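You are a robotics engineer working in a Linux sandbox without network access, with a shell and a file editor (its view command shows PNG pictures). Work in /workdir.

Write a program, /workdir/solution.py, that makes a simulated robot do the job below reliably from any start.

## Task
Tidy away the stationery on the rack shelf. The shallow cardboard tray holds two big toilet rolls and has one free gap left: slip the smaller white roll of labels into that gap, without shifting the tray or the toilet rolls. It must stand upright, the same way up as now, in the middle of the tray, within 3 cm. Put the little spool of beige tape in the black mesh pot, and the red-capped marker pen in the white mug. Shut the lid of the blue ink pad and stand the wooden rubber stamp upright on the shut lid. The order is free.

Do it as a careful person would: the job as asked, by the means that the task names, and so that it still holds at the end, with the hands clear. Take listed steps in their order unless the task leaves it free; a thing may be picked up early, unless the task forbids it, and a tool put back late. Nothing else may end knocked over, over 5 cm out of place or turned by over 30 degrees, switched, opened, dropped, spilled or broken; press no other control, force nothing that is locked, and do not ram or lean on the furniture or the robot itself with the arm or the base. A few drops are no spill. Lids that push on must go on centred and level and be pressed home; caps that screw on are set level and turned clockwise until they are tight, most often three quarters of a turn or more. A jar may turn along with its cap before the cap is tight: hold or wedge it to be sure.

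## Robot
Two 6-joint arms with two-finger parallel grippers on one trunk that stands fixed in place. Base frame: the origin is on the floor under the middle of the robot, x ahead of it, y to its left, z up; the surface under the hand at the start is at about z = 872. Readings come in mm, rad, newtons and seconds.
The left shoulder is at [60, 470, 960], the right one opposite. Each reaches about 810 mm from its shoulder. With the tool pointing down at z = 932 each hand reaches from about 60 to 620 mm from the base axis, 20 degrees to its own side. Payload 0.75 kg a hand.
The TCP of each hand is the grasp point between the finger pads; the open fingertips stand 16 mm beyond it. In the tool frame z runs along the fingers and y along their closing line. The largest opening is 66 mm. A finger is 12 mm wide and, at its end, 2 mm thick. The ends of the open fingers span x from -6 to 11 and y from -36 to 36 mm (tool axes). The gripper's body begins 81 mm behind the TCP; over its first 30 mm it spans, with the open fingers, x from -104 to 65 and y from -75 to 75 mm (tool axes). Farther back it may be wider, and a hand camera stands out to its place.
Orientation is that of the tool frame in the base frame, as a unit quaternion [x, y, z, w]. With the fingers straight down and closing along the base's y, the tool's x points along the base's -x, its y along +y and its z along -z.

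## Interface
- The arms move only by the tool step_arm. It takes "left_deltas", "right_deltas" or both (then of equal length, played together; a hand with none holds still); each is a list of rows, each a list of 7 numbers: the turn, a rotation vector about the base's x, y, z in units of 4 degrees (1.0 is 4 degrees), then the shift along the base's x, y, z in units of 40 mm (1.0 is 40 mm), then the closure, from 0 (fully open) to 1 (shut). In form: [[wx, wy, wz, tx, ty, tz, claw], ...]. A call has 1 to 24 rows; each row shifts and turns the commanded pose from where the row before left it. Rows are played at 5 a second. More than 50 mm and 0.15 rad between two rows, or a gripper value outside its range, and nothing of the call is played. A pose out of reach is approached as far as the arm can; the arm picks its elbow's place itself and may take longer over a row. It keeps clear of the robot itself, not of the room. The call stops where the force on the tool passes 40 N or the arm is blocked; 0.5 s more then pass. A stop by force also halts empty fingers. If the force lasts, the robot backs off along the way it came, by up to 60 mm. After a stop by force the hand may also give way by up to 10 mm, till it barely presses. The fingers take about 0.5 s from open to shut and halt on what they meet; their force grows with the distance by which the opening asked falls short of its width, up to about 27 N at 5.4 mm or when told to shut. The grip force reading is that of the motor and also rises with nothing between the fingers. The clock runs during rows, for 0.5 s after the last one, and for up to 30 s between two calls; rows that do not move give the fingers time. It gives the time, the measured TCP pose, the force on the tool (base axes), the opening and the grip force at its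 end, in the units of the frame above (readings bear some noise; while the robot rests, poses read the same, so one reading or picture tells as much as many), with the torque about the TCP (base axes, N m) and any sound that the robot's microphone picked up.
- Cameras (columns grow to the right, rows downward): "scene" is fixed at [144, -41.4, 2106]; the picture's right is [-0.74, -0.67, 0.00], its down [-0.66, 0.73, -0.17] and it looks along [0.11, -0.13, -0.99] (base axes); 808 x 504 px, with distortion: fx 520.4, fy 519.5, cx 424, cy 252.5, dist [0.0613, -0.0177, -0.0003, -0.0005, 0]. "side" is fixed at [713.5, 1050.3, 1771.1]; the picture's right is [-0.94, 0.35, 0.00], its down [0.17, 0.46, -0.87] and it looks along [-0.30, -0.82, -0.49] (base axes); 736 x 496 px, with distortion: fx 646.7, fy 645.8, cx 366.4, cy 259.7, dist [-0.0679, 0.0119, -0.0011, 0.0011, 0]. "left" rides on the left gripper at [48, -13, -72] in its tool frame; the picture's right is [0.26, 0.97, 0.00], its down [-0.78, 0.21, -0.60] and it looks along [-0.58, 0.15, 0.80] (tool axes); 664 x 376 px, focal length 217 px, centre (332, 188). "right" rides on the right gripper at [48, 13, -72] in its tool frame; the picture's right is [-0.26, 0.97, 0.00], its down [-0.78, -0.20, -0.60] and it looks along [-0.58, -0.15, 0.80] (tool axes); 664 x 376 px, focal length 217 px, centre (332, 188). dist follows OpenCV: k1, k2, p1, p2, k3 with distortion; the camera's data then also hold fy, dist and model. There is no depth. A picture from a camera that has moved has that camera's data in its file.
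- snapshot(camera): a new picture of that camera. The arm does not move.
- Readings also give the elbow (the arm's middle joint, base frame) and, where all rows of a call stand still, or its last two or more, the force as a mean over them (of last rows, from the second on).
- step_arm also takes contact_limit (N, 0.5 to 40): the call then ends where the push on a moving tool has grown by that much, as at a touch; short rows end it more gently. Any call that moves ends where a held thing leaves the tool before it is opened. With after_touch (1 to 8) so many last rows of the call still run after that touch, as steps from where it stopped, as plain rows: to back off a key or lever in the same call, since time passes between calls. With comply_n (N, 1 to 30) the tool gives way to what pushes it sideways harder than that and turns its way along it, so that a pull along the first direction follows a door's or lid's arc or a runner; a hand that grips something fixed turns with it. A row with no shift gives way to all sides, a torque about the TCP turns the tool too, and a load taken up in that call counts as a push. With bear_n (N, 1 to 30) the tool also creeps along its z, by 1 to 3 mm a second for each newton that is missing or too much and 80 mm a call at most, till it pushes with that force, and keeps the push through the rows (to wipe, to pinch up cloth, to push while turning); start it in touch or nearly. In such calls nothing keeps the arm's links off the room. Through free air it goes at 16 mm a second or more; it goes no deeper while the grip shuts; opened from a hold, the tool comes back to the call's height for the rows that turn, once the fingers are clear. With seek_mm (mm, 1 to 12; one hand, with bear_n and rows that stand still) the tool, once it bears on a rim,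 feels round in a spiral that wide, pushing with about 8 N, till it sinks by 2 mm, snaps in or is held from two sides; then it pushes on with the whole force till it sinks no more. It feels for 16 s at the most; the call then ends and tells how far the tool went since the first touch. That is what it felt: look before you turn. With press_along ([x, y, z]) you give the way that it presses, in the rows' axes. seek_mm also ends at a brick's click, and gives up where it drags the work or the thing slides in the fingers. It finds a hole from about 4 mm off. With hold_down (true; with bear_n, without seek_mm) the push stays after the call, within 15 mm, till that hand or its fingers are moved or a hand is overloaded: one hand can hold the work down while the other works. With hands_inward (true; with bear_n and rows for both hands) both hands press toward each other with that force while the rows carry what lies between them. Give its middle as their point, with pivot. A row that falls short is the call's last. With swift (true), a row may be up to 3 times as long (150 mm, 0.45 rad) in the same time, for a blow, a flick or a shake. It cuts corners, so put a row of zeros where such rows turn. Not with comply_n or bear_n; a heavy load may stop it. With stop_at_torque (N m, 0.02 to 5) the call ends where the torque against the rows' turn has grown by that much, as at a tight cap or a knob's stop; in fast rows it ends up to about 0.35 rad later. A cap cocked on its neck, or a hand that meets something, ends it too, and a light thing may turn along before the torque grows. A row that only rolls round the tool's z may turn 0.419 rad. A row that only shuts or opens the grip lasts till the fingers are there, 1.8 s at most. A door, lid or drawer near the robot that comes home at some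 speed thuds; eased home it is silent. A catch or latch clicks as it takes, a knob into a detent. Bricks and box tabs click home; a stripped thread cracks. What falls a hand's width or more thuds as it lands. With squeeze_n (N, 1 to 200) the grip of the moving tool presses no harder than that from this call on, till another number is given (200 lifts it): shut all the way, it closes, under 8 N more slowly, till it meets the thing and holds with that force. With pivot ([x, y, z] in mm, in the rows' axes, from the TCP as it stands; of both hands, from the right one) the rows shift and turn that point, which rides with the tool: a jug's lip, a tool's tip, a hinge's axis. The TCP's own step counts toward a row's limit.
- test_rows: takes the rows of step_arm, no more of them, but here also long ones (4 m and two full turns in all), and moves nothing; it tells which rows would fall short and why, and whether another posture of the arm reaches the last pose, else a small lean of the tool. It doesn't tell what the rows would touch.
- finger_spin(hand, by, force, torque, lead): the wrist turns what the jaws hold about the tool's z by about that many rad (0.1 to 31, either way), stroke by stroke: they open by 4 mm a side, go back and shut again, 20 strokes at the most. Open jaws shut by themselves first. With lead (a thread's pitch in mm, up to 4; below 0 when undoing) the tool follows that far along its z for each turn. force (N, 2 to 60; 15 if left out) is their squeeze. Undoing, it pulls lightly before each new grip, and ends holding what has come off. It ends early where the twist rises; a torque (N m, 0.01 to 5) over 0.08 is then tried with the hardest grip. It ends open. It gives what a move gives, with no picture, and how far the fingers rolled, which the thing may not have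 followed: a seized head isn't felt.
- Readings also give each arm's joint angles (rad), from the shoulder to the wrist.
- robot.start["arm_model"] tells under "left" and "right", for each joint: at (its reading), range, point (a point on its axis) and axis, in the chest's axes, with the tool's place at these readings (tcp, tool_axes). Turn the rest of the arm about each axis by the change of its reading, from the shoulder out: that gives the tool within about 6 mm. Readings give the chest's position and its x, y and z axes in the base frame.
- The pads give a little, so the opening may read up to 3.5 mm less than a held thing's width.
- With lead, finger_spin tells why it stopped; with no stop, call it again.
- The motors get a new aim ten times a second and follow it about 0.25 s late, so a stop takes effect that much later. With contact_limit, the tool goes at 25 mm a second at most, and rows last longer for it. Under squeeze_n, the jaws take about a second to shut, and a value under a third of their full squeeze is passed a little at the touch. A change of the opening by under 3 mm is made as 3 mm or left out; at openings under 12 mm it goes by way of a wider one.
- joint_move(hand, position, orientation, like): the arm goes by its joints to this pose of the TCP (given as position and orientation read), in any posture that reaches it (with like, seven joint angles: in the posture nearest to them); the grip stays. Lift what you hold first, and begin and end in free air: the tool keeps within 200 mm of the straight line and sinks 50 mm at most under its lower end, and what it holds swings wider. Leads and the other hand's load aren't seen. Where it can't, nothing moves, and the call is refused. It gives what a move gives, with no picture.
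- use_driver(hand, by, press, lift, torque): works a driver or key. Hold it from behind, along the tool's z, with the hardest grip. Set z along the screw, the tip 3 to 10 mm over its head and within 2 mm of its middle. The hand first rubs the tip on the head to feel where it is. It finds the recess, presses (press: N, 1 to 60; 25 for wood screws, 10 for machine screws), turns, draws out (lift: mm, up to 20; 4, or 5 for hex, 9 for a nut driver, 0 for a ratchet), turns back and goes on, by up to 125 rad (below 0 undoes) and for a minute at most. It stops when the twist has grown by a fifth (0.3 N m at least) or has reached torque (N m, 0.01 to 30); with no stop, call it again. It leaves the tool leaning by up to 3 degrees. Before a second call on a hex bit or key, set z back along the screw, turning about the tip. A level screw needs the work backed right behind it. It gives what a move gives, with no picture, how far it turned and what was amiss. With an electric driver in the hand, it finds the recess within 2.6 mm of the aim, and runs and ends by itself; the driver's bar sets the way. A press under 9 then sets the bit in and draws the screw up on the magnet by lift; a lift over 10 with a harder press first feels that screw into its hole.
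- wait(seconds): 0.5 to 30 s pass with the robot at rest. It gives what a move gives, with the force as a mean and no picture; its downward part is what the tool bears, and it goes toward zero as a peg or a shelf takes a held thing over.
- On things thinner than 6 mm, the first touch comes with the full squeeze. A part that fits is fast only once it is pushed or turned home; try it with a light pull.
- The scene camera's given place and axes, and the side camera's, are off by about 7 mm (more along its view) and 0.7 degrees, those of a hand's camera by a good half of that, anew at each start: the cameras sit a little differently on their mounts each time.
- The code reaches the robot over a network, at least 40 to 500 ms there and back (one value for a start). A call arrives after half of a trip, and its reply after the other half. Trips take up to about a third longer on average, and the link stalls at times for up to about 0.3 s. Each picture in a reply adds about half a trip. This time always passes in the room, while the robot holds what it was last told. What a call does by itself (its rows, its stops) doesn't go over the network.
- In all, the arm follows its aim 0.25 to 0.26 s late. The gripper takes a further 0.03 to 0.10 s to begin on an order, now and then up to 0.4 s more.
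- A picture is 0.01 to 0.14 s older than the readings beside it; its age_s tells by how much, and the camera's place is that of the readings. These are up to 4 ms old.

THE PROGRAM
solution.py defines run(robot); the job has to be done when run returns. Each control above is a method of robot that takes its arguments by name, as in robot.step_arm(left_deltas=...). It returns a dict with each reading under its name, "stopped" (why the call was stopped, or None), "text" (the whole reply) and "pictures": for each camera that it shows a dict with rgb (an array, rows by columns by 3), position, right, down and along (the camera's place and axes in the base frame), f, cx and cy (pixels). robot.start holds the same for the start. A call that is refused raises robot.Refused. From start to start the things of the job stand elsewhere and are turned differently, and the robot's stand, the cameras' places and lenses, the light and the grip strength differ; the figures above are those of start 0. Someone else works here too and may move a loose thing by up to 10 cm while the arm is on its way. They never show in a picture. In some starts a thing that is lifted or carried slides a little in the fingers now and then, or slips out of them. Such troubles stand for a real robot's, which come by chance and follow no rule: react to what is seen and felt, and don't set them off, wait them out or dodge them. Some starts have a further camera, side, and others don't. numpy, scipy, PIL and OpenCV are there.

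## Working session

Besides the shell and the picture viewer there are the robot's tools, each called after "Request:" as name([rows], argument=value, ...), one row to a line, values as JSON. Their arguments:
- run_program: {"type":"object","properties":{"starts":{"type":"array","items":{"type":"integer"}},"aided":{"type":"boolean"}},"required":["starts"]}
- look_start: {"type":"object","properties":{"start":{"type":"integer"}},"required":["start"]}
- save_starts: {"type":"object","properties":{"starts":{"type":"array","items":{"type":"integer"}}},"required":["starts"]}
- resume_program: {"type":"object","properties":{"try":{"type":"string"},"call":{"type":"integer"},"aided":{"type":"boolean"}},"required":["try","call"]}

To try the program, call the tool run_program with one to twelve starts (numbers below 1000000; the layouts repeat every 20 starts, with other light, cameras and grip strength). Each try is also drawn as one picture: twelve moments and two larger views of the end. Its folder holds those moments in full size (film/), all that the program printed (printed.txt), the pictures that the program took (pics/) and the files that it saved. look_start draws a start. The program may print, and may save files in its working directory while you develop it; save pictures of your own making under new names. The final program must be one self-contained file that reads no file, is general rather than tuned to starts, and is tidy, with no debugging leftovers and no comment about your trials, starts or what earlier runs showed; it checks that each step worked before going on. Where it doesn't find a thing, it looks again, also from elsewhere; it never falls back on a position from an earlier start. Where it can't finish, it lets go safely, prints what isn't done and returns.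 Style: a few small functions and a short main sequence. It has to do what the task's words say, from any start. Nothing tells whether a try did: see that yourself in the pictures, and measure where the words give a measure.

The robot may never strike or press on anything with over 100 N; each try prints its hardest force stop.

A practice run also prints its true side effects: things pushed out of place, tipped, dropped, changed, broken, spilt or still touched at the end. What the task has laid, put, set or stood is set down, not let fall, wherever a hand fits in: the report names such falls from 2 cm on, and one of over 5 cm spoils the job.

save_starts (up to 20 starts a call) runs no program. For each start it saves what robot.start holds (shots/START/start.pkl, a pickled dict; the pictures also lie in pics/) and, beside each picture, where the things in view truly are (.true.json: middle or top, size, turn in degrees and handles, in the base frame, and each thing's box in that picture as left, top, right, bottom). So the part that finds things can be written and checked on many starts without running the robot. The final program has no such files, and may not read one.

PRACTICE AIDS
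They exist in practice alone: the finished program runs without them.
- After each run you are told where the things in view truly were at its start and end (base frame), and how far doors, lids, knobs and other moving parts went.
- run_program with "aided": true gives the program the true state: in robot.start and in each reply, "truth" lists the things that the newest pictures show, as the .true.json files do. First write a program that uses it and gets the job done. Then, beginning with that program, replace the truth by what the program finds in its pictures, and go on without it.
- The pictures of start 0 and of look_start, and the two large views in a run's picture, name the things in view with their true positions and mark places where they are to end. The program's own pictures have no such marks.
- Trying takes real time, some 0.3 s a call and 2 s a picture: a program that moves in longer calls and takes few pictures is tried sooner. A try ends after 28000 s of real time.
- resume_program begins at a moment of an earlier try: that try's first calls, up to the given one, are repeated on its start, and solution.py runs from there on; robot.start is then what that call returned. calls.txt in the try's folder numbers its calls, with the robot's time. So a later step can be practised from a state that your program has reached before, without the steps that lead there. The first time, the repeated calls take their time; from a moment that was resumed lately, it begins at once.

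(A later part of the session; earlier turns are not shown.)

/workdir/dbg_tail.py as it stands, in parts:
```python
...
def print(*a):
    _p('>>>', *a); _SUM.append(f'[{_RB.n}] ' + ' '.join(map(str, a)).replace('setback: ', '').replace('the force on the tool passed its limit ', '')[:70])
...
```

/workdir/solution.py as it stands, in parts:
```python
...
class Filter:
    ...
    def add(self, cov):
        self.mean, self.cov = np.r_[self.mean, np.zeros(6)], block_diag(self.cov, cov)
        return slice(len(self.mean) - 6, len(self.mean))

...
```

Request:
run_program(starts=[292,293,294,295,296,298,299,300,301,302,303,304], aided=false)

```text
start 292: the program ran to its end; ended at 472 s after 215 calls; force stops 0; side effects: none; picture: runs/058_start292/film.png
truly, at the start (base frame, mm): label roll middle [308.0, -351.0, 898.0], turned 34.0 degrees; delivery tray top [484.0, -316.0, 876.0], turned -90.0 degrees; tape roll on its spool middle [262.0, -215.0, 893.0], turned -155.0 degrees; pen pot middle [545.0, -57.0, 921.0], turned 105.0 degrees; marker pen middle [362.0, -638.0, 881.0], turned 87.0 degrees; mug middle [558.0, -643.0, 919.0], turned -46.0 degrees; ink pad lid middle [482.0, 62.0, 916.0], turned to 100.2 degrees (shut 0.0, open 180.0); rubber stamp middle [291.0, -40.0, 911.0], turned 164.0 degrees; ink pad middle [478.0, 111.0, 879.0], turned -175.0 degrees; toilet roll middle [485.0, -226.0, 925.0], turned -90.0 degrees; toilet roll middle [483.0, -406.0, 925.0], turned -90.0 degrees; cardboard tray middle [484.0, -316.0, 887.0], turned -90.0 degrees; day pad pack middle [660.0, -302.0, 914.0], turned -87.0 degrees; long pad pack middle [659.0, -158.0, 913.0], turned -92.0 degrees
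truly, at the end (base frame, mm): label roll middle [467.0, -315.0, 902.0], turned -50.0 degrees; tape roll on its spool middle [546.0, -64.0, 896.0], turned 65.0 degrees; pen pot middle [545.0, -57.0, 921.0], turned 105.0 degrees; marker pen middle [547.0, -649.0, 945.0], turned 95.0 degrees; mug middle [558.0, -643.0, 919.0], turned -46.0 degrees; ink pad lid middle [478.0, 111.0, 887.0], turned to -0.0 degrees (shut 0.0, open 180.0); rubber stamp middle [483.0, 109.0, 928.0], turned -175.0 degrees; ink pad middle [478.0, 111.0, 879.0], turned -175.0 degrees; toilet roll middle [483.0, -406.0, 925.0], turned -90.0 degrees; cardboard tray middle [484.0, -316.0, 887.0], turned -90.0 degrees; toilet roll middle [485.0, -226.0, 925.0], turned -90.0 degrees
truly, parts that move: ink pad lid turns from 0 (shut) to 180 (open) degrees: 100.2 at the start, -0 to 100.2 on the way, -0 at the end; bench scale tare button slides from 0 (shut) to 2 (open) mm: -0 at the start, -0 to -0 on the way, -0 at the end; green flask flip lid turns from 0 (shut) to 125 (open) degrees: 0.6 at the start, 0.6 to 0.6 on the way, 0.6 at the end; scanner power switch turns from -10 (shut) to 10 (open) degrees: -10 at the start, -10 to -10 on the way, -10 at the end; green flask lock ring turns from 0 (shut) to 120 (open) degrees: 0 at the start, 0 to 0 on the way, 0 at the end
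all done

start 293: the program ran to its end; ended at 467 s after 217 calls; force stops 0; side effects: none; picture: runs/058_start293/film.png
truly, at the start (base frame, mm): label roll middle [363.0, -361.0, 898.0], turned -13.0 degrees; delivery tray top [514.0, -338.0, 876.0], turned -87.0 degrees; tape roll on its spool middle [307.0, -258.0, 893.0], turned 103.0 degrees; pen pot middle [582.0, -12.0, 921.0], turned 164.0 degrees; marker pen middle [301.0, -555.0, 881.0], turned 91.0 degrees; mug middle [502.0, -579.0, 919.0], turned -110.0 degrees; ink pad lid middle [401.0, 58.0, 916.0], turned to 100.2 degrees (shut 0.0, open 180.0); rubber stamp middle [350.0, -86.0, 911.0], turned 140.0 degrees; ink pad middle [439.0, 89.0, 879.0], turned 130.0 degrees; toilet roll middle [510.0, -248.0, 925.0], turned -87.0 degrees; toilet roll middle [518.0, -428.0, 925.0], turned -87.0 degrees; cardboard tray middle [514.0, -338.0, 887.0], turned -87.0 degrees
truly, at the end (base frame, mm): label roll middle [498.0, -339.0, 902.0], turned -17.0 degrees; tape roll on its spool middle [591.0, -14.0, 896.0], turned -6.0 degrees; pen pot middle [582.0, -11.0, 921.0], turned 164.0 degrees; marker pen middle [508.0, -561.0, 946.0], turned 31.0 degrees; mug middle [502.0, -579.0, 919.0], turned -110.0 degrees; ink pad lid middle [440.0, 89.0, 887.0], turned to -0.0 degrees (shut 0.0, open 180.0); rubber stamp middle [444.0, 84.0, 928.0], turned 131.0 degrees; ink pad middle [440.0, 89.0, 879.0], turned 130.0 degrees; toilet roll middle [518.0, -428.0, 925.0], turned -87.0 degrees; cardboard tray middle [514.0, -338.0, 887.0], turned -87.0 degrees; toilet roll middle [510.0, -248.0, 925.0], turned -87.0 degrees
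truly, parts that move: ink pad lid turns from 0 (shut) to 180 (open) degrees: 100.2 at the start, -0 to 100.2 on the way, -0 at the end; bench scale tare button slides from 0 (shut) to 2 (open) mm: -0 at the start, -0 to -0 on the way, -0 at the end; scanner power switch turns from -10 (shut) to 10 (open) degrees: -10 at the start, -10 to -10 on the way, -10 at the end
all done

start 294: the program ran to its end; ended at 495 s after 217 calls; force stops 0; side effects: none; picture: runs/058_start294/film.png
truly, at the start (base frame, mm): label roll middle [293.0, -306.0, 898.0], turned 34.0 degrees; delivery tray top [457.0, -262.0, 876.0], turned -95.0 degrees; tape roll on its spool middle [318.0, -171.0, 893.0], turned -159.0 degrees; pen pot middle [526.0, -30.0, 921.0], turned -90.0 degrees; marker pen middle [393.0, -521.0, 881.0], turned -172.0 degrees; mug middle [559.0, -592.0, 919.0], turned -133.0 degrees; ink pad lid middle [317.0, 70.0, 916.0], turned to 100.2 degrees (shut 0.0, open 180.0); rubber stamp middle [303.0, -81.0, 911.0], turned -76.0 degrees; ink pad middle [357.0, 98.0, 879.0], turned 125.0 degrees; toilet roll middle [464.0, -172.0, 925.0], turned -95.0 degrees; toilet roll middle [450.0, -352.0, 925.0], turned -95.0 degrees; cardboard tray middle [457.0, -262.0, 887.0], turned -95.0 degrees; family pad pack middle [595.0, 285.0, 924.0], turned -93.0 degrees
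truly, at the end (base frame, mm): label roll middle [440.0, -261.0, 902.0], turned 40.0 degrees; delivery tray top [457.0, -262.0, 876.0], turned -95.0 degrees; tape roll on its spool middle [531.0, -37.0, 896.0], turned -77.0 degrees; pen pot middle [526.0, -30.0, 921.0], turned -90.0 degrees; marker pen middle [571.0, -578.0, 946.0], turned -88.0 degrees; mug middle [559.0, -592.0, 919.0], turned -133.0 degrees; ink pad lid middle [357.0, 98.0, 887.0], turned to -0.0 degrees (shut 0.0, open 180.0); rubber stamp middle [361.0, 95.0, 928.0], turned -54.0 degrees; ink pad middle [357.0, 98.0, 879.0], turned 125.0 degrees; toilet roll middle [450.0, -352.0, 925.0], turned -95.0 degrees; cardboard tray middle [457.0, -262.0, 887.0], turned -95.0 degrees; toilet roll middle [464.0, -172.0, 925.0], turned -95.0 degrees; family pad pack middle [595.0, 285.0, 924.0], turned -93.0 degrees
truly, parts that move: ink pad lid turns from 0 (shut) to 180 (open) degrees: 100.2 at the start, -0 to 100.2 on the way, -0 at the end; bench scale tare button slides from 0 (shut) to 2 (open) mm: -0 at the start, -0 to -0 on the way, -0 at the end; black flask flip lid turns from 0 (shut) to 125 (open) degrees: 0.5 at the start, 0.5 to 0.5 on the way, 0.5 at the end; scanner power switch turns from -10 (shut) to 10 (open) degrees: -10 at the start, -10 to -10 on the way, -10 at the end
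all done

start 295: the program ran to its end; ended at 481 s after 219 calls; force stops 0; side effects: none; picture: runs/058_start295/film.png
truly, at the start (base frame, mm): label roll middle [342.0, -298.0, 898.0], turned 86.0 degrees; delivery tray top [470.0, -278.0, 876.0], turned -90.0 degrees; tape roll on its spool middle [256.0, -177.0, 893.0], turned 90.0 degrees; pen pot middle [539.0, -48.0, 921.0], turned -143.0 degrees; marker pen middle [307.0, -468.0, 881.0], turned 128.0 degrees; mug middle [571.0, -518.0, 919.0], turned -54.0 degrees; ink pad lid middle [379.0, 28.0, 916.0], turned to 100.2 degrees (shut 0.0, open 180.0); rubber stamp middle [342.0, -172.0, 911.0], turned 146.0 degrees; ink pad middle [359.0, 72.0, 879.0], turned -155.0 degrees; toilet roll middle [470.0, -368.0, 925.0], turned -90.0 degrees; toilet roll middle [470.0, -188.0, 925.0], turned -90.0 degrees; cardboard tray middle [470.0, -278.0, 887.0], turned -90.0 degrees; day pad pack middle [660.0, -278.0, 914.0], turned -87.0 degrees; family pad pack middle [619.0, 257.0, 924.0], turned -93.0 degrees
truly, at the end (base frame, mm): label roll middle [449.0, -276.0, 902.0], turned -116.0 degrees; tape roll on its spool middle [531.0, -51.0, 896.0], turned -149.0 degrees; pen pot middle [539.0, -48.0, 921.0], turned -143.0 degrees; marker pen middle [560.0, -502.0, 946.0], turned 53.0 degrees; mug middle [571.0, -518.0, 919.0], turned -54.0 degrees; ink pad lid middle [357.0, 74.0, 887.0], turned to -0.0 degrees (shut 0.0, open 180.0); rubber stamp middle [358.0, 75.0, 928.0], turned 168.0 degrees; ink pad middle [357.0, 74.0, 879.0], turned -155.0 degrees; toilet roll middle [470.0, -368.0, 925.0], turned -90.0 degrees; cardboard tray middle [470.0, -278.0, 887.0],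 turned -90.0 degrees; toilet roll middle [470.0, -188.0, 925.0], turned -90.0 degrees
truly, parts that move: ink pad lid turns from 0 (shut) to 180 (open) degrees: 100.2 at the start, -0 to 100.2 on the way, -0 at the end; bench scale tare button slides from 0 (shut) to 2 (open) mm: -0 at the start, -0 to -0 on the way, -0 at the end; scanner power switch turns from -10 (shut) to 10 (open) degrees: -10 at the start, -10 to -10 on the way, -10 at the end
all done

start 296: the program ran to its end; ended at 446 s after 221 calls; force stops 0; side effects: none; picture: runs/058_start296/film.png
truly, at the start (base frame, mm): label roll middle [295.0, -281.0, 898.0], turned 67.0 degrees; delivery tray top [448.0, -250.0, 876.0], turned -90.0 degrees; tape roll on its spool middle [283.0, -173.0, 893.0], turned -163.0 degrees; pen pot middle [528.0, -30.0, 921.0], turned -90.0 degrees; marker pen middle [324.0, -415.0, 881.0], turned 96.0 degrees; mug middle [583.0, -497.0, 919.0], turned 142.0 degrees; ink pad lid middle [478.0, 81.0, 916.0], turned to 100.2 degrees (shut 0.0, open 180.0); rubber stamp middle [288.0, 33.0, 911.0], turned 76.0 degrees; ink pad middle [430.0, 90.0, 879.0], turned -101.0 degrees; toilet roll middle [448.0, -160.0, 925.0], turned -90.0 degrees; toilet roll middle [448.0, -340.0, 925.0], turned -90.0 degrees; cardboard tray middle [448.0, -250.0, 887.0], turned -90.0 degrees; family pad pack middle [597.0, 285.0, 924.0], turned -93.0 degrees; day pad pack middle [638.0, -250.0, 914.0], turned -87.0 degrees
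truly, at the end (base frame, mm): label roll middle [432.0, -249.0, 902.0], turned -20.0 degrees; delivery tray top [448.0, -250.0, 876.0], turned -90.0 degrees; tape roll on its spool middle [522.0, -30.0, 896.0], turned -43.0 degrees; pen pot middle [528.0, -30.0, 921.0], turned -90.0 degrees; marker pen middle [596.0, -507.0, 946.0], turned 52.0 degrees; mug middle [583.0, -497.0, 919.0], turned 142.0 degrees; ink pad lid middle [431.0, 89.0, 887.0], turned to -0.0 degrees (shut 0.0, open 180.0); rubber stamp middle [428.0, 89.0, 928.0], turned 79.0 degrees; ink pad middle [431.0, 89.0, 879.0], turned -101.0 degrees; toilet roll middle [448.0, -340.0, 925.0], turned -90.0 degrees; cardboard tray middle [448.0, -250.0, 887.0], turned -90.0 degrees; toilet roll middle [448.0, -160.0, 925.0], turned -90.0 degrees; family pad pack middle [597.0, 285.0, 924.0], turned -93.0 degrees
truly, parts that move: ink pad lid turns from 0 (shut) to 180 (open) degrees: 100.2 at the start, -0 to 100.2 on the way, -0 at the end; bench scale tare button slides from 0 (shut) to 2 (open) mm: -0 at the start, -0 to -0 on the way, -0 at the end; scanner power switch turns from -10 (shut) to 10 (open) degrees: -10 at the start, -10 to -10 on the way, -10 at the end
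all done

start 298: the program ran to its end; ended at 490 s after 232 calls; force stops 0; side effects: none; picture: runs/058_start298/film.png
truly, at the start (base frame, mm): label roll middle [271.0, -295.0, 898.0], turned -132.0 degrees; delivery tray top [470.0, -271.0, 876.0], turned -90.0 degrees; tape roll on its spool middle [274.0, -207.0, 893.0], turned 76.0 degrees; pen pot middle [575.0, -40.0, 921.0], turned 98.0 degrees; marker pen middle [300.0, -464.0, 881.0], turned -36.0 degrees; mug middle [429.0, -533.0, 919.0], turned 106.0 degrees; ink pad lid middle [349.0, 127.0, 916.0], turned to 100.2 degrees (shut 0.0, open 180.0); rubber stamp middle [287.0, -86.0, 911.0], turned -149.0 degrees; ink pad middle [395.0, 146.0, 879.0], turned 112.0 degrees; toilet roll middle [470.0, -181.0, 925.0], turned -90.0 degrees; toilet roll middle [470.0, -361.0, 925.0], turned -90.0 degrees; cardboard tray middle [470.0, -271.0, 887.0], turned -90.0 degrees; family pad pack middle [619.0, 264.0, 924.0], turned -93.0 degrees
truly, at the end (base frame, mm): label roll middle [457.0, -271.0, 902.0], turned -4.0 degrees; tape roll on its spool middle [583.0, -35.0, 896.0], turned -169.0 degrees; pen pot middle [575.0, -40.0, 921.0], turned 98.0 degrees; marker pen middle [432.0, -552.0, 946.0], turned -51.0 degrees; mug middle [429.0, -533.0, 919.0], turned 106.0 degrees; ink pad lid middle [394.0, 146.0, 887.0], turned to -0.0 degrees (shut 0.0, open 180.0); rubber stamp middle [393.0, 146.0, 928.0], turned -67.0 degrees; ink pad middle [394.0, 146.0, 879.0], turned 113.0 degrees; toilet roll middle [470.0, -361.0, 925.0], turned -90.0 degrees; cardboard tray middle [470.0, -271.0, 887.0], turned -90.0 degrees; toilet roll middle [470.0, -181.0, 925.0], turned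 -90.0 degrees
truly, parts that move: ink pad lid turns from 0 (shut) to 180 (open) degrees: 100.2 at the start, -0 to 100.2 on the way, -0 at the end; bench scale tare button slides from 0 (shut) to 2 (open) mm: -0 at the start, -0 to -0 on the way, -0 at the end; scanner power switch turns from -10 (shut) to 10 (open) degrees: -10 at the start, -10 to -10 on the way, -10 at the end; soap pump slides from 0 (shut) to 13 (open) mm: -0 at the start, -0 to -0 on the way, -0 at the end
all done

start 299: the program ran to its end; ended at 491 s after 235 calls; force stops 0; side effects: none; picture: runs/058_start299/film.png
truly, at the start (base frame, mm): label roll middle [271.0, -324.0, 898.0], turned -76.0 degrees; delivery tray top [470.0, -281.0, 876.0], turned -90.0 degrees; tape roll on its spool middle [283.0, -183.0, 893.0], turned -133.0 degrees; pen pot middle [547.0, -25.0, 921.0], turned -87.0 degrees; marker pen middle [341.0, -551.0, 881.0], turned 8.0 degrees; mug middle [601.0, -554.0, 919.0], turned 118.0 degrees; ink pad lid middle [421.0, 86.0, 916.0], turned to 100.2 degrees (shut 0.0, open 180.0); rubber stamp middle [311.0, -67.0, 911.0], turned 108.0 degrees; ink pad middle [414.0, 135.0, 879.0], turned -172.0 degrees; toilet roll middle [470.0, -191.0, 925.0], turned -90.0 degrees; toilet roll middle [470.0, -371.0, 925.0], turned -90.0 degrees; cardboard tray middle [470.0, -281.0, 887.0], turned -90.0 degrees
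truly, at the end (base frame, mm): label roll middle [454.0, -281.0, 902.0], turned 94.0 degrees; delivery tray top [470.0, -281.0, 876.0], turned -90.0 degrees; tape roll on its spool middle [551.0, -17.0, 897.0], turned -51.0 degrees; pen pot middle [547.0, -25.0, 921.0], turned -87.0 degrees; marker pen middle [608.0, -569.0, 946.0], turned 26.0 degrees; mug middle [601.0, -554.0, 919.0], turned 118.0 degrees; ink pad lid middle [413.0, 136.0, 887.0], turned to -0.0 degrees (shut 0.0, open 180.0); rubber stamp middle [417.0, 138.0, 928.0], turned -172.0 degrees; ink pad middle [413.0, 136.0, 879.0], turned -172.0 degrees; toilet roll middle [470.0, -371.0, 925.0], turned -90.0 degrees; cardboard tray middle [470.0, -281.0, 887.0], turned -90.0 degrees; toilet roll middle [470.0, -191.0, 925.0], turned -90.0 degrees
truly, parts that move: ink pad lid turns from 0 (shut) to 180 (open) degrees: 100.2 at the start, -0 to 100.2 on the way, -0 at the end; bench scale tare button slides from 0 (shut) to 2 (open) mm: -0 at the start, -0 to -0 on the way, -0 at the end; black flask flip lid turns from 0 (shut) to 125 (open) degrees: 0.5 at the start, 0.5 to 0.5 on the way, 0.5 at the end; green flask flip lid turns from 0 (shut) to 125 (open) degrees: 0.6 at the start, 0.6 to 0.6 on the way, 0.6 at the end; scanner power switch turns from -10 (shut) to 10 (open) degrees: -10 at the start, -10 to -10 on the way, -10 at the end
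setback: the label roll has moved
all done

start 300: the program ran to its end; ended at 573 s after 269 calls; force stops 0; side effects: none; picture: runs/058_start300/film.png
truly, at the start (base frame, mm): label roll middle [287.0, -283.0, 898.0], turned -60.0 degrees; delivery tray top [448.0, -250.0, 876.0], turned -90.0 degrees; tape roll on its spool middle [309.0, -152.0, 893.0], turned 136.0 degrees; pen pot middle [549.0, -18.0, 921.0], turned -17.0 degrees; marker pen middle [361.0, -442.0, 881.0], turned -179.0 degrees; mug middle [416.0, -587.0, 919.0], turned -111.0 degrees; ink pad lid middle [334.0, 104.0, 916.0], turned to 100.2 degrees (shut 0.0, open 180.0); rubber stamp middle [279.0, -6.0, 911.0], turned 152.0 degrees; ink pad middle [383.0, 101.0, 879.0], turned 87.0 degrees; toilet roll middle [448.0, -340.0, 925.0], turned -90.0 degrees; toilet roll middle [448.0, -160.0, 925.0], turned -90.0 degrees; cardboard tray middle [448.0, -250.0, 887.0], turned -90.0 degrees; family pad pack middle [597.0, 285.0, 924.0], turned -93.0 degrees; day pad pack middle [638.0, -251.0, 914.0], turned -87.0 degrees
truly, at the end (base frame, mm): label roll middle [432.0, -251.0, 902.0], turned -52.0 degrees; tape roll on its spool middle [552.0, -10.0, 896.0], turned -135.0 degrees; pen pot middle [550.0, -19.0, 921.0], turned -17.0 degrees; marker pen middle [426.0, -569.0, 940.0], turned -61.0 degrees; mug middle [423.0, -596.0, 919.0], turned -114.0 degrees; ink pad lid middle [384.0, 101.0, 887.0], turned to -0.0 degrees (shut 0.0, open 180.0); rubber stamp middle [386.0, 100.0, 928.0], turned 87.0 degrees; ink pad middle [384.0, 101.0, 879.0], turned 87.0 degrees; toilet roll middle [448.0, -340.0, 925.0], turned -90.0 degrees; cardboard tray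 middle [448.0, -250.0, 887.0], turned -90.0 degrees; toilet roll middle [448.0, -160.0, 925.0], turned -90.0 degrees; family pad pack middle [597.0, 285.0, 924.0], turned -93.0 degrees
truly, parts that move: ink pad lid turns from 0 (shut) to 180 (open) degrees: 100.2 at the start, -0 to 100.2 on the way, -0 at the end; bench scale tare button slides from 0 (shut) to 2 (open) mm: -0 at the start, -0 to -0 on the way, -0 at the end; scanner power switch turns from -10 (shut) to 10 (open) degrees: -10 at the start, -10 to -10 on the way, -10 at the end
setback: the marker pen has slipped out of the fingers
setback: the marker pen has to be taken again
setback: the marker pen has moved
all done

start 301: the program ran to its end; ended at 488 s after 247 calls; force stops 0; side effects: none; picture: runs/058_start301/film.png
truly, at the start (base frame, mm): label roll middle [266.0, -322.0, 898.0], turned -175.0 degrees; delivery tray top [470.0, -282.0, 876.0], turned -90.0 degrees; tape roll on its spool middle [341.0, -112.0, 893.0], turned 55.0 degrees; pen pot middle [537.0, -21.0, 921.0], turned -53.0 degrees; marker pen middle [387.0, -517.0, 881.0], turned -22.0 degrees; mug middle [569.0, -531.0, 919.0], turned -52.0 degrees; ink pad lid middle [346.0, 79.0, 916.0], turned to 100.2 degrees (shut 0.0, open 180.0); rubber stamp middle [426.0, -100.0, 911.0], turned 9.0 degrees; ink pad middle [367.0, 123.0, 879.0], turned 154.0 degrees; toilet roll middle [470.0, -372.0, 925.0], turned -90.0 degrees; toilet roll middle [470.0, -192.0, 925.0], turned -90.0 degrees; cardboard tray middle [470.0, -282.0, 887.0], turned -90.0 degrees; day pad pack middle [660.0, -283.0, 914.0], turned -87.0 degrees; family pad pack middle [619.0, 253.0, 924.0], turned -93.0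 degrees
truly, at the end (base frame, mm): label roll middle [454.0, -283.0, 902.0], turned -160.0 degrees; tape roll on its spool middle [545.0, -26.0, 896.0], turned 41.0 degrees; pen pot middle [537.0, -21.0, 921.0], turned -53.0 degrees; marker pen middle [555.0, -516.0, 946.0], turned 57.0 degrees; mug middle [569.0, -531.0, 919.0], turned -52.0 degrees; ink pad lid middle [368.0, 123.0, 887.0], turned to -0.0 degrees (shut 0.0, open 180.0); rubber stamp middle [368.0, 122.0, 928.0], turned 103.0 degrees; ink pad middle [368.0, 123.0, 879.0], turned 154.0 degrees; toilet roll middle [470.0, -372.0, 925.0], turned -90.0 degrees; cardboard tray middle [470.0, -282.0, 887.0], turned -90.0 degrees; toilet roll middle [470.0, -192.0, 925.0], turned -90.0 degrees
truly, parts that move: ink pad lid turns from 0 (shut) to 180 (open) degrees: 100.2 at the start, -0 to 100.2 on the way, -0 at the end; bench scale tare button slides from 0 (shut) to 2 (open) mm: -0 at the start, -0 to -0 on the way, -0 at the end; scanner power switch turns from -10 (shut) to 10 (open) degrees: -10 at the start, -10 to -10 on the way, -10 at the end; black flask flip lid turns from 0 (shut) to 125 (open) degrees: 0.5 at the start, 0.5 to 0.5 on the way, 0.5 at the end; green flask flip lid turns from 0 (shut) to 125 (open) degrees: 0.6 at the start, 0.6 to 0.6 on the way, 0.6 at the end
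setback: the marker pen has slipped out of the fingers
setback: the marker pen has to be taken again
all done

start 302: the program ran to its end; ended at 486 s after 243 calls; force stops 0; side effects: none; picture: runs/058_start302/film.png
truly, at the start (base frame, mm): label roll middle [288.0, -322.0, 898.0], turned 85.0 degrees; delivery tray top [470.0, -296.0, 876.0], turned -90.0 degrees; tape roll on its spool middle [268.0, -213.0, 893.0], turned 137.0 degrees; pen pot middle [552.0, -27.0, 921.0], turned -157.0 degrees; marker pen middle [274.0, -516.0, 881.0], turned 87.0 degrees; mug middle [458.0, -516.0, 919.0], turned 174.0 degrees; ink pad lid middle [364.0, 80.0, 916.0], turned to 100.2 degrees (shut 0.0, open 180.0); rubber stamp middle [379.0, -5.0, 911.0], turned 173.0 degrees; ink pad middle [388.0, 122.0, 879.0], turned 150.0 degrees; toilet roll middle [470.0, -206.0, 925.0], turned -90.0 degrees; toilet roll middle [470.0, -386.0, 925.0], turned -90.0 degrees; cardboard tray middle [470.0, -296.0, 887.0], turned -90.0 degrees; day pad pack middle [660.0, -295.0, 914.0], turned -87.0 degrees
truly, at the end (base frame, mm): label roll middle [453.0, -295.0, 902.0], turned -143.0 degrees; delivery tray top [470.0, -296.0, 876.0], turned -90.0 degrees; tape roll on its spool middle [561.0, -26.0, 896.0], turned 6.0 degrees; pen pot middle [552.0, -27.0, 921.0], turned -157.0 degrees; marker pen middle [475.0, -517.0, 946.0], turned 73.0 degrees; mug middle [458.0, -516.0, 919.0], turned 174.0 degrees; ink pad lid middle [388.0, 122.0, 887.0], turned to -0.0 degrees (shut 0.0, open 180.0); rubber stamp middle [390.0, 121.0, 928.0], turned 149.0 degrees; ink pad middle [388.0, 122.0, 879.0], turned 150.0 degrees; toilet roll middle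 [470.0, -386.0, 925.0], turned -90.0 degrees; cardboard tray middle [470.0, -296.0, 887.0], turned -90.0 degrees; toilet roll middle [470.0, -206.0, 925.0], turned -90.0 degrees
truly, parts that move: ink pad lid turns from 0 (shut) to 180 (open) degrees: 100.2 at the start, -0 to 100.2 on the way, -0 at the end; bench scale tare button slides from 0 (shut) to 2 (open) mm: -0 at the start, -0 to -0 on the way, -0 at the end; scanner power switch turns from -10 (shut) to 10 (open) degrees: -10 at the start, -10 to -10 on the way, -10 at the end
setback: the marker pen has slipped out of the fingers
setback: the marker pen has to be taken again
all done

start 303: the program ran to its end; ended at 515 s after 218 calls; force stops 0; side effects: none; picture: runs/058_start303/film.png
truly, at the start (base frame, mm): label roll middle [284.0, -342.0, 898.0], turned 8.0 degrees; delivery tray top [470.0, -306.0, 876.0], turned -90.0 degrees; tape roll on its spool middle [270.0, -183.0, 893.0], turned -169.0 degrees; pen pot middle [546.0, -46.0, 921.0], turned 151.0 degrees; marker pen middle [293.0, -632.0, 881.0], turned 53.0 degrees; mug middle [556.0, -637.0, 919.0], turned -67.0 degrees; ink pad lid middle [423.0, 112.0, 916.0], turned to 100.2 degrees (shut 0.0, open 180.0); rubber stamp middle [271.0, -89.0, 911.0], turned -5.0 degrees; ink pad middle [376.0, 124.0, 879.0], turned -105.0 degrees; toilet roll middle [470.0, -396.0, 925.0], turned -90.0 degrees; toilet roll middle [470.0, -216.0, 925.0], turned -90.0 degrees; cardboard tray middle [470.0, -306.0, 887.0], turned -90.0 degrees
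truly, at the end (base frame, mm): label roll middle [456.0, -307.0, 902.0], turned 154.0 degrees; delivery tray top [470.0, -306.0, 876.0], turned -90.0 degrees; tape roll on its spool middle [541.0, -49.0, 896.0], turned 167.0 degrees; pen pot middle [546.0, -46.0, 921.0], turned 151.0 degrees; marker pen middle [547.0, -620.0, 946.0], turned -96.0 degrees; mug middle [556.0, -637.0, 919.0], turned -67.0 degrees; ink pad lid middle [376.0, 124.0, 887.0], turned to -0.0 degrees (shut 0.0, open 180.0); rubber stamp middle [378.0, 124.0, 928.0], turned 72.0 degrees; ink pad middle [376.0, 124.0, 879.0], turned -105.0 degrees; toilet roll middle [470.0, -396.0, 925.0], turned -90.0 degrees; cardboard tray middle [470.0, -306.0, 887.0], turned -90.0 degrees; toilet roll middle [470.0, -216.0, 925.0], turned -90.0 degrees
truly, parts that move: ink pad lid turns from 0 (shut) to 180 (open) degrees: 100.2 at the start, -0 to 100.2 on the way, -0 at the end; bench scale tare button slides from 0 (shut) to 2 (open) mm: -0 at the start, -0 to -0 on the way, -0 at the end; scanner power switch turns from -10 (shut) to 10 (open) degrees: -10 at the start, -10 to -10 on the way, -10 at the end
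all done

start 304: the program ran to its end; ended at 503 s after 226 calls; force stops 0; side effects: none; picture: runs/058_start304/film.png
truly, at the start (base frame, mm): label roll middle [282.0, -330.0, 898.0], turned -145.0 degrees; delivery tray top [473.0, -306.0, 876.0], turned -91.0 degrees; tape roll on its spool middle [292.0, -196.0, 893.0], turned 164.0 degrees; pen pot middle [556.0, -24.0, 921.0], turned 170.0 degrees; marker pen middle [399.0, -560.0, 881.0], turned 138.0 degrees; mug middle [560.0, -551.0, 919.0], turned -36.0 degrees; ink pad lid middle [390.0, 105.0, 916.0], turned to 100.2 degrees (shut 0.0, open 180.0); rubber stamp middle [392.0, -70.0, 911.0], turned 170.0 degrees; ink pad middle [428.0, 74.0, 879.0], turned 50.0 degrees; toilet roll middle [474.0, -216.0, 925.0], turned -91.0 degrees; toilet roll middle [472.0, -396.0, 925.0], turned -91.0 degrees; cardboard tray middle [473.0, -306.0, 887.0], turned -91.0 degrees; day pad pack middle [660.0, -290.0, 914.0], turned -87.0 degrees; long pad pack middle [659.0, -146.0, 913.0], turned -92.0 degrees
truly, at the end (base frame, mm): label roll middle [456.0, -306.0, 902.0], turned -136.0 degrees; delivery tray top [473.0, -306.0, 876.0], turned -91.0 degrees; tape roll on its spool middle [555.0, -15.0, 896.0], turned -95.0 degrees; pen pot middle [556.0, -24.0, 921.0], turned 170.0 degrees; marker pen middle [545.0, -540.0, 946.0], turned 40.0 degrees; mug middle [560.0, -551.0, 919.0], turned -36.0 degrees; ink pad lid middle [428.0, 74.0, 887.0], turned to -0.0 degrees (shut 0.0, open 180.0); rubber stamp middle [430.0, 75.0, 928.0], turned -130.0 degrees; ink pad middle [428.0, 74.0, 879.0], turned 51.0 degrees; toilet roll middle [472.0, -396.0, 925.0], turned -91.0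 degrees; cardboard tray middle [473.0, -306.0, 887.0], turned -91.0 degrees; toilet roll middle [474.0, -216.0, 925.0], turned -91.0 degrees
truly, parts that move: ink pad lid turns from 0 (shut) to 180 (open) degrees: 100.2 at the start, -0 to 100.2 on the way, -0 at the end; bench scale tare button slides from 0 (shut) to 2 (open) mm: -0 at the start, -0 to -0 on the way, -0 at the end; scanner power switch turns from -10 (shut) to 10 (open) degrees: -10 at the start, -10 to -10 on the way, -10 at the end
setback: the marker pen is not to be seen
all done
```

```bash
cd /workdir; ls runs/058_start300/pics/*.png | sed 's/.*\///; s/.png//' | tail -42 | tr '\n' ' '; python - <<'E'
import sys,glob,cv2,json,numpy as np
fs=sorted(glob.glob('runs/058_start300/pics/*.png'))[-38:-10]; ims=[]
for f in fs:
    n=int(f.split('/')[-1][:3]); im=cv2.resize(cv2.imread(f),(374,212)); j=json.load(open(f[:-3]+'json'))
    cv2.putText(im,f"{n} {np.round(j['position']).astype(int).tolist()}",(4,206),0,.5,(0,255,255),1); ims.append(im)
cv2.imwrite('my/a.jpg',np.vstack([np.hstack(ims[i:i+4]) for i in range(0,len(ims),4)]))
E
```

```text
172_left 175_left 177_left 180_left 183_left 191_left 193_left 196_right 200_right 203_right 207_right 210_right 216_right 218_right 220_right 222_right 225_right 227_right 230_right 235_right 237_right 240_right 244_right 248_right 251_right 255_right 260_right 263_right 267_right 271_right 280_right 282_right 284_right 286_right 288_right 290_right 294_left 296_left 297_left 299_left 302_right 305_right 
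```

View /workdir/my/a.jpg

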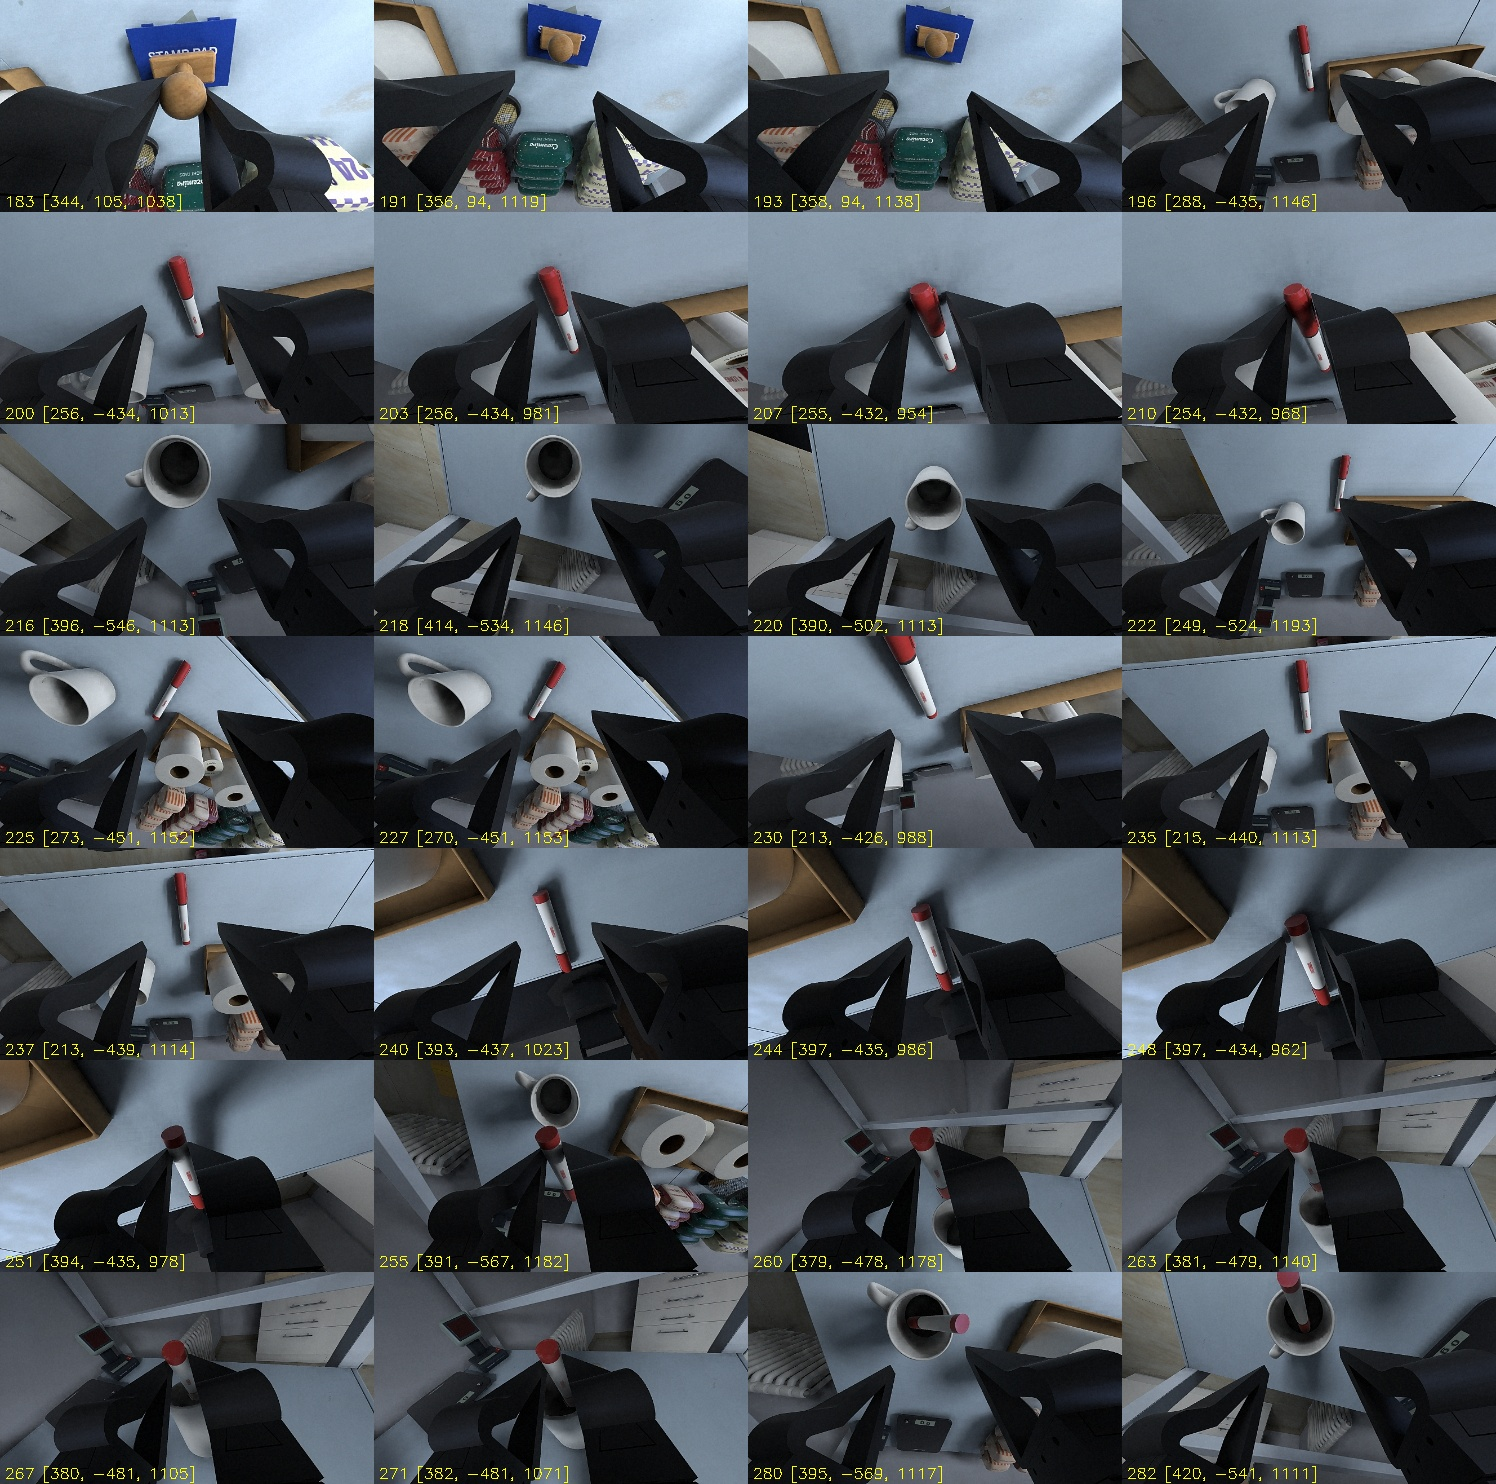

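```bash
cd /workdir && python - <<'E'
import sys,glob,cv2,json,numpy as np
rows=[]
for run in ['055_start275','057_start290','057_start297','058_start301','058_start302']:
    fs=sorted(glob.glob(f'runs/{run}/pics/*right.png')); J=[json.load(open(f[:-3]+'json')) for f in fs]
    P=np.array([j['position'] for j in J]); N=[int(f.split('/')[-1][:3]) for f in fs]
    lows=[i for i in range(1,len(fs)-2) if N[i]>165 and P[i,2]<975 and P[i,2]<P[i-1,2] and P[i,2]<P[i+1,2] and P[i,1]<-380]
    print(run,[N[i] for i in lows])
    for i in lows[:-1]:
        ims=[]
        for k in range(i,i+4):
            im=cv2.resize(cv2.imread(fs[k]),(374,212)); cv2.putText(im,f"{run[-3:]} {N[k]} {np.round(P[k]).astype(int).tolist()}",(4,206),0,.5,(0,255,255),1); ims.append(im)
        rows.append(np.hstack(ims))
cv2.imwrite('my/a.jpg',np.vstack(rows))
E
```

```text
055_start275 [236, 269, 302]
057_start290 [213, 243, 274]
057_start297 []
058_start301 [208, 237]
058_start302 [201, 232]
```

View /workdir/my/a.jpg

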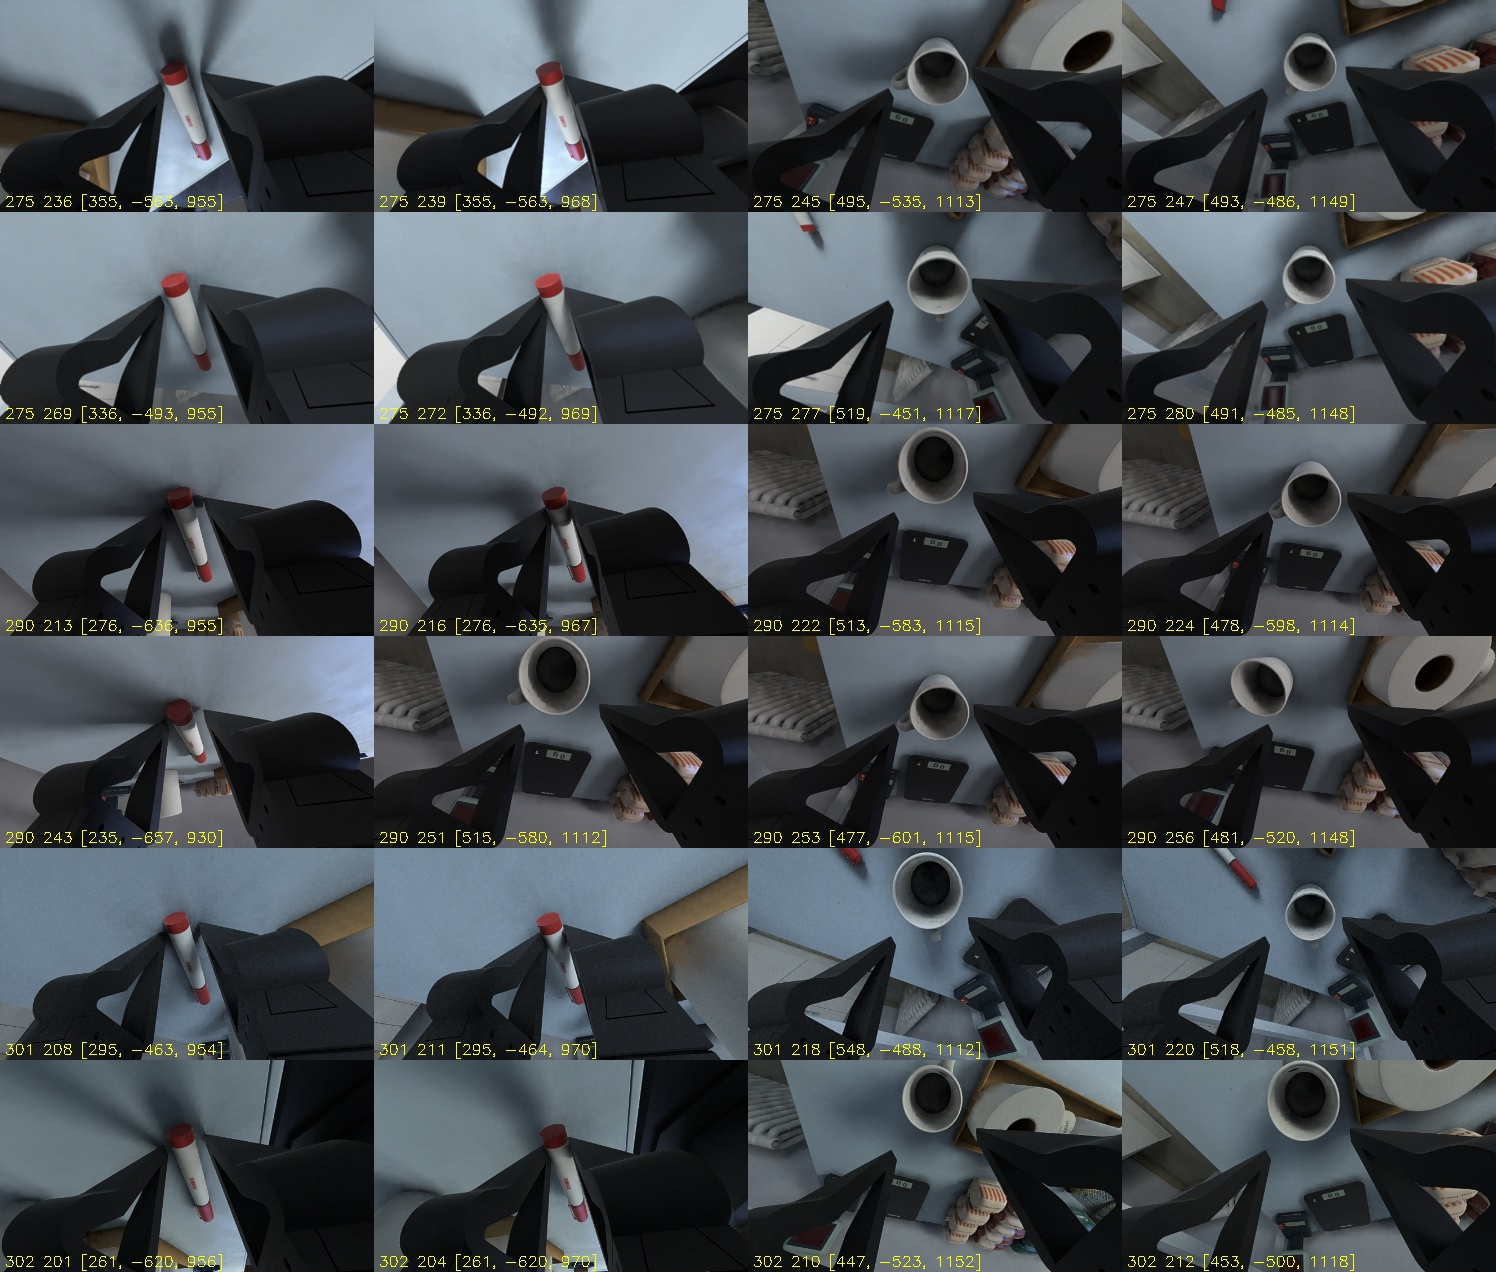

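```bash
cd /workdir && cmp solution.py my/final_v33.py && echo same; grep -n "open(\|truth\|pickle\|imwrite\|import os\|TODO\|debug\|start [0-9]\|run [0-9]" solution.py; grep -n "print(" solution.py; grep -n "#" solution.py | cut -c1-130; python - <<'E'
import ast,re
s=open('/workdir/solution.py').read(); t=ast.parse(s)
names=set()
for n in ast.walk(t):
    if isinstance(n,(ast.FunctionDef,ast.ClassDef)): names.add(n.name)
    if isinstance(n,ast.Name) and isinstance(n.ctx,ast.Store): names.add(n.id)
    if isinstance(n,ast.Attribute) and isinstance(n.ctx,ast.Store): names.add(n.attr)
    if isinstance(n,ast.alias): names.add(n.asname or n.name)
print('used once:',[n for n in names if len(re.findall(r'\b'+re.escape(n)+r'\b',s))<2])
print('longest functions:',sorted(((n.end_lineno-n.lineno+1,n.name) for n in ast.walk(t) if isinstance(n,ast.FunctionDef)),reverse=True)[:5])
E
```

```text
same
488:        print('setback:', setback)
1415:            print('setback:', setback)
1428:    print('not done: ' + '; '.join(undone) if undone else 'all done')
21:PADS = np.array([5.3, 0.0, 9.0])  # the middle between the finger pads, in the tool frame
25:# ---------------------------------------------------------------- geometry
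107:# ---------------------------------------------------------------- models
270:# ---------------------------------------------------------------- pictures
470:# ---------------------------------------------------------------- arms
715:# ---------------------------------------------------------------- the things on the shelf
981:# ---------------------------------------------------------------- planning and handling
1157:# ---------------------------------------------------------------- the job
used once: []
longest functions: [(27, 'risk_meter'), (26, 'lead_lid'), (25, 'search'), (25, 'look'), (23, 'approach_pad')]
```

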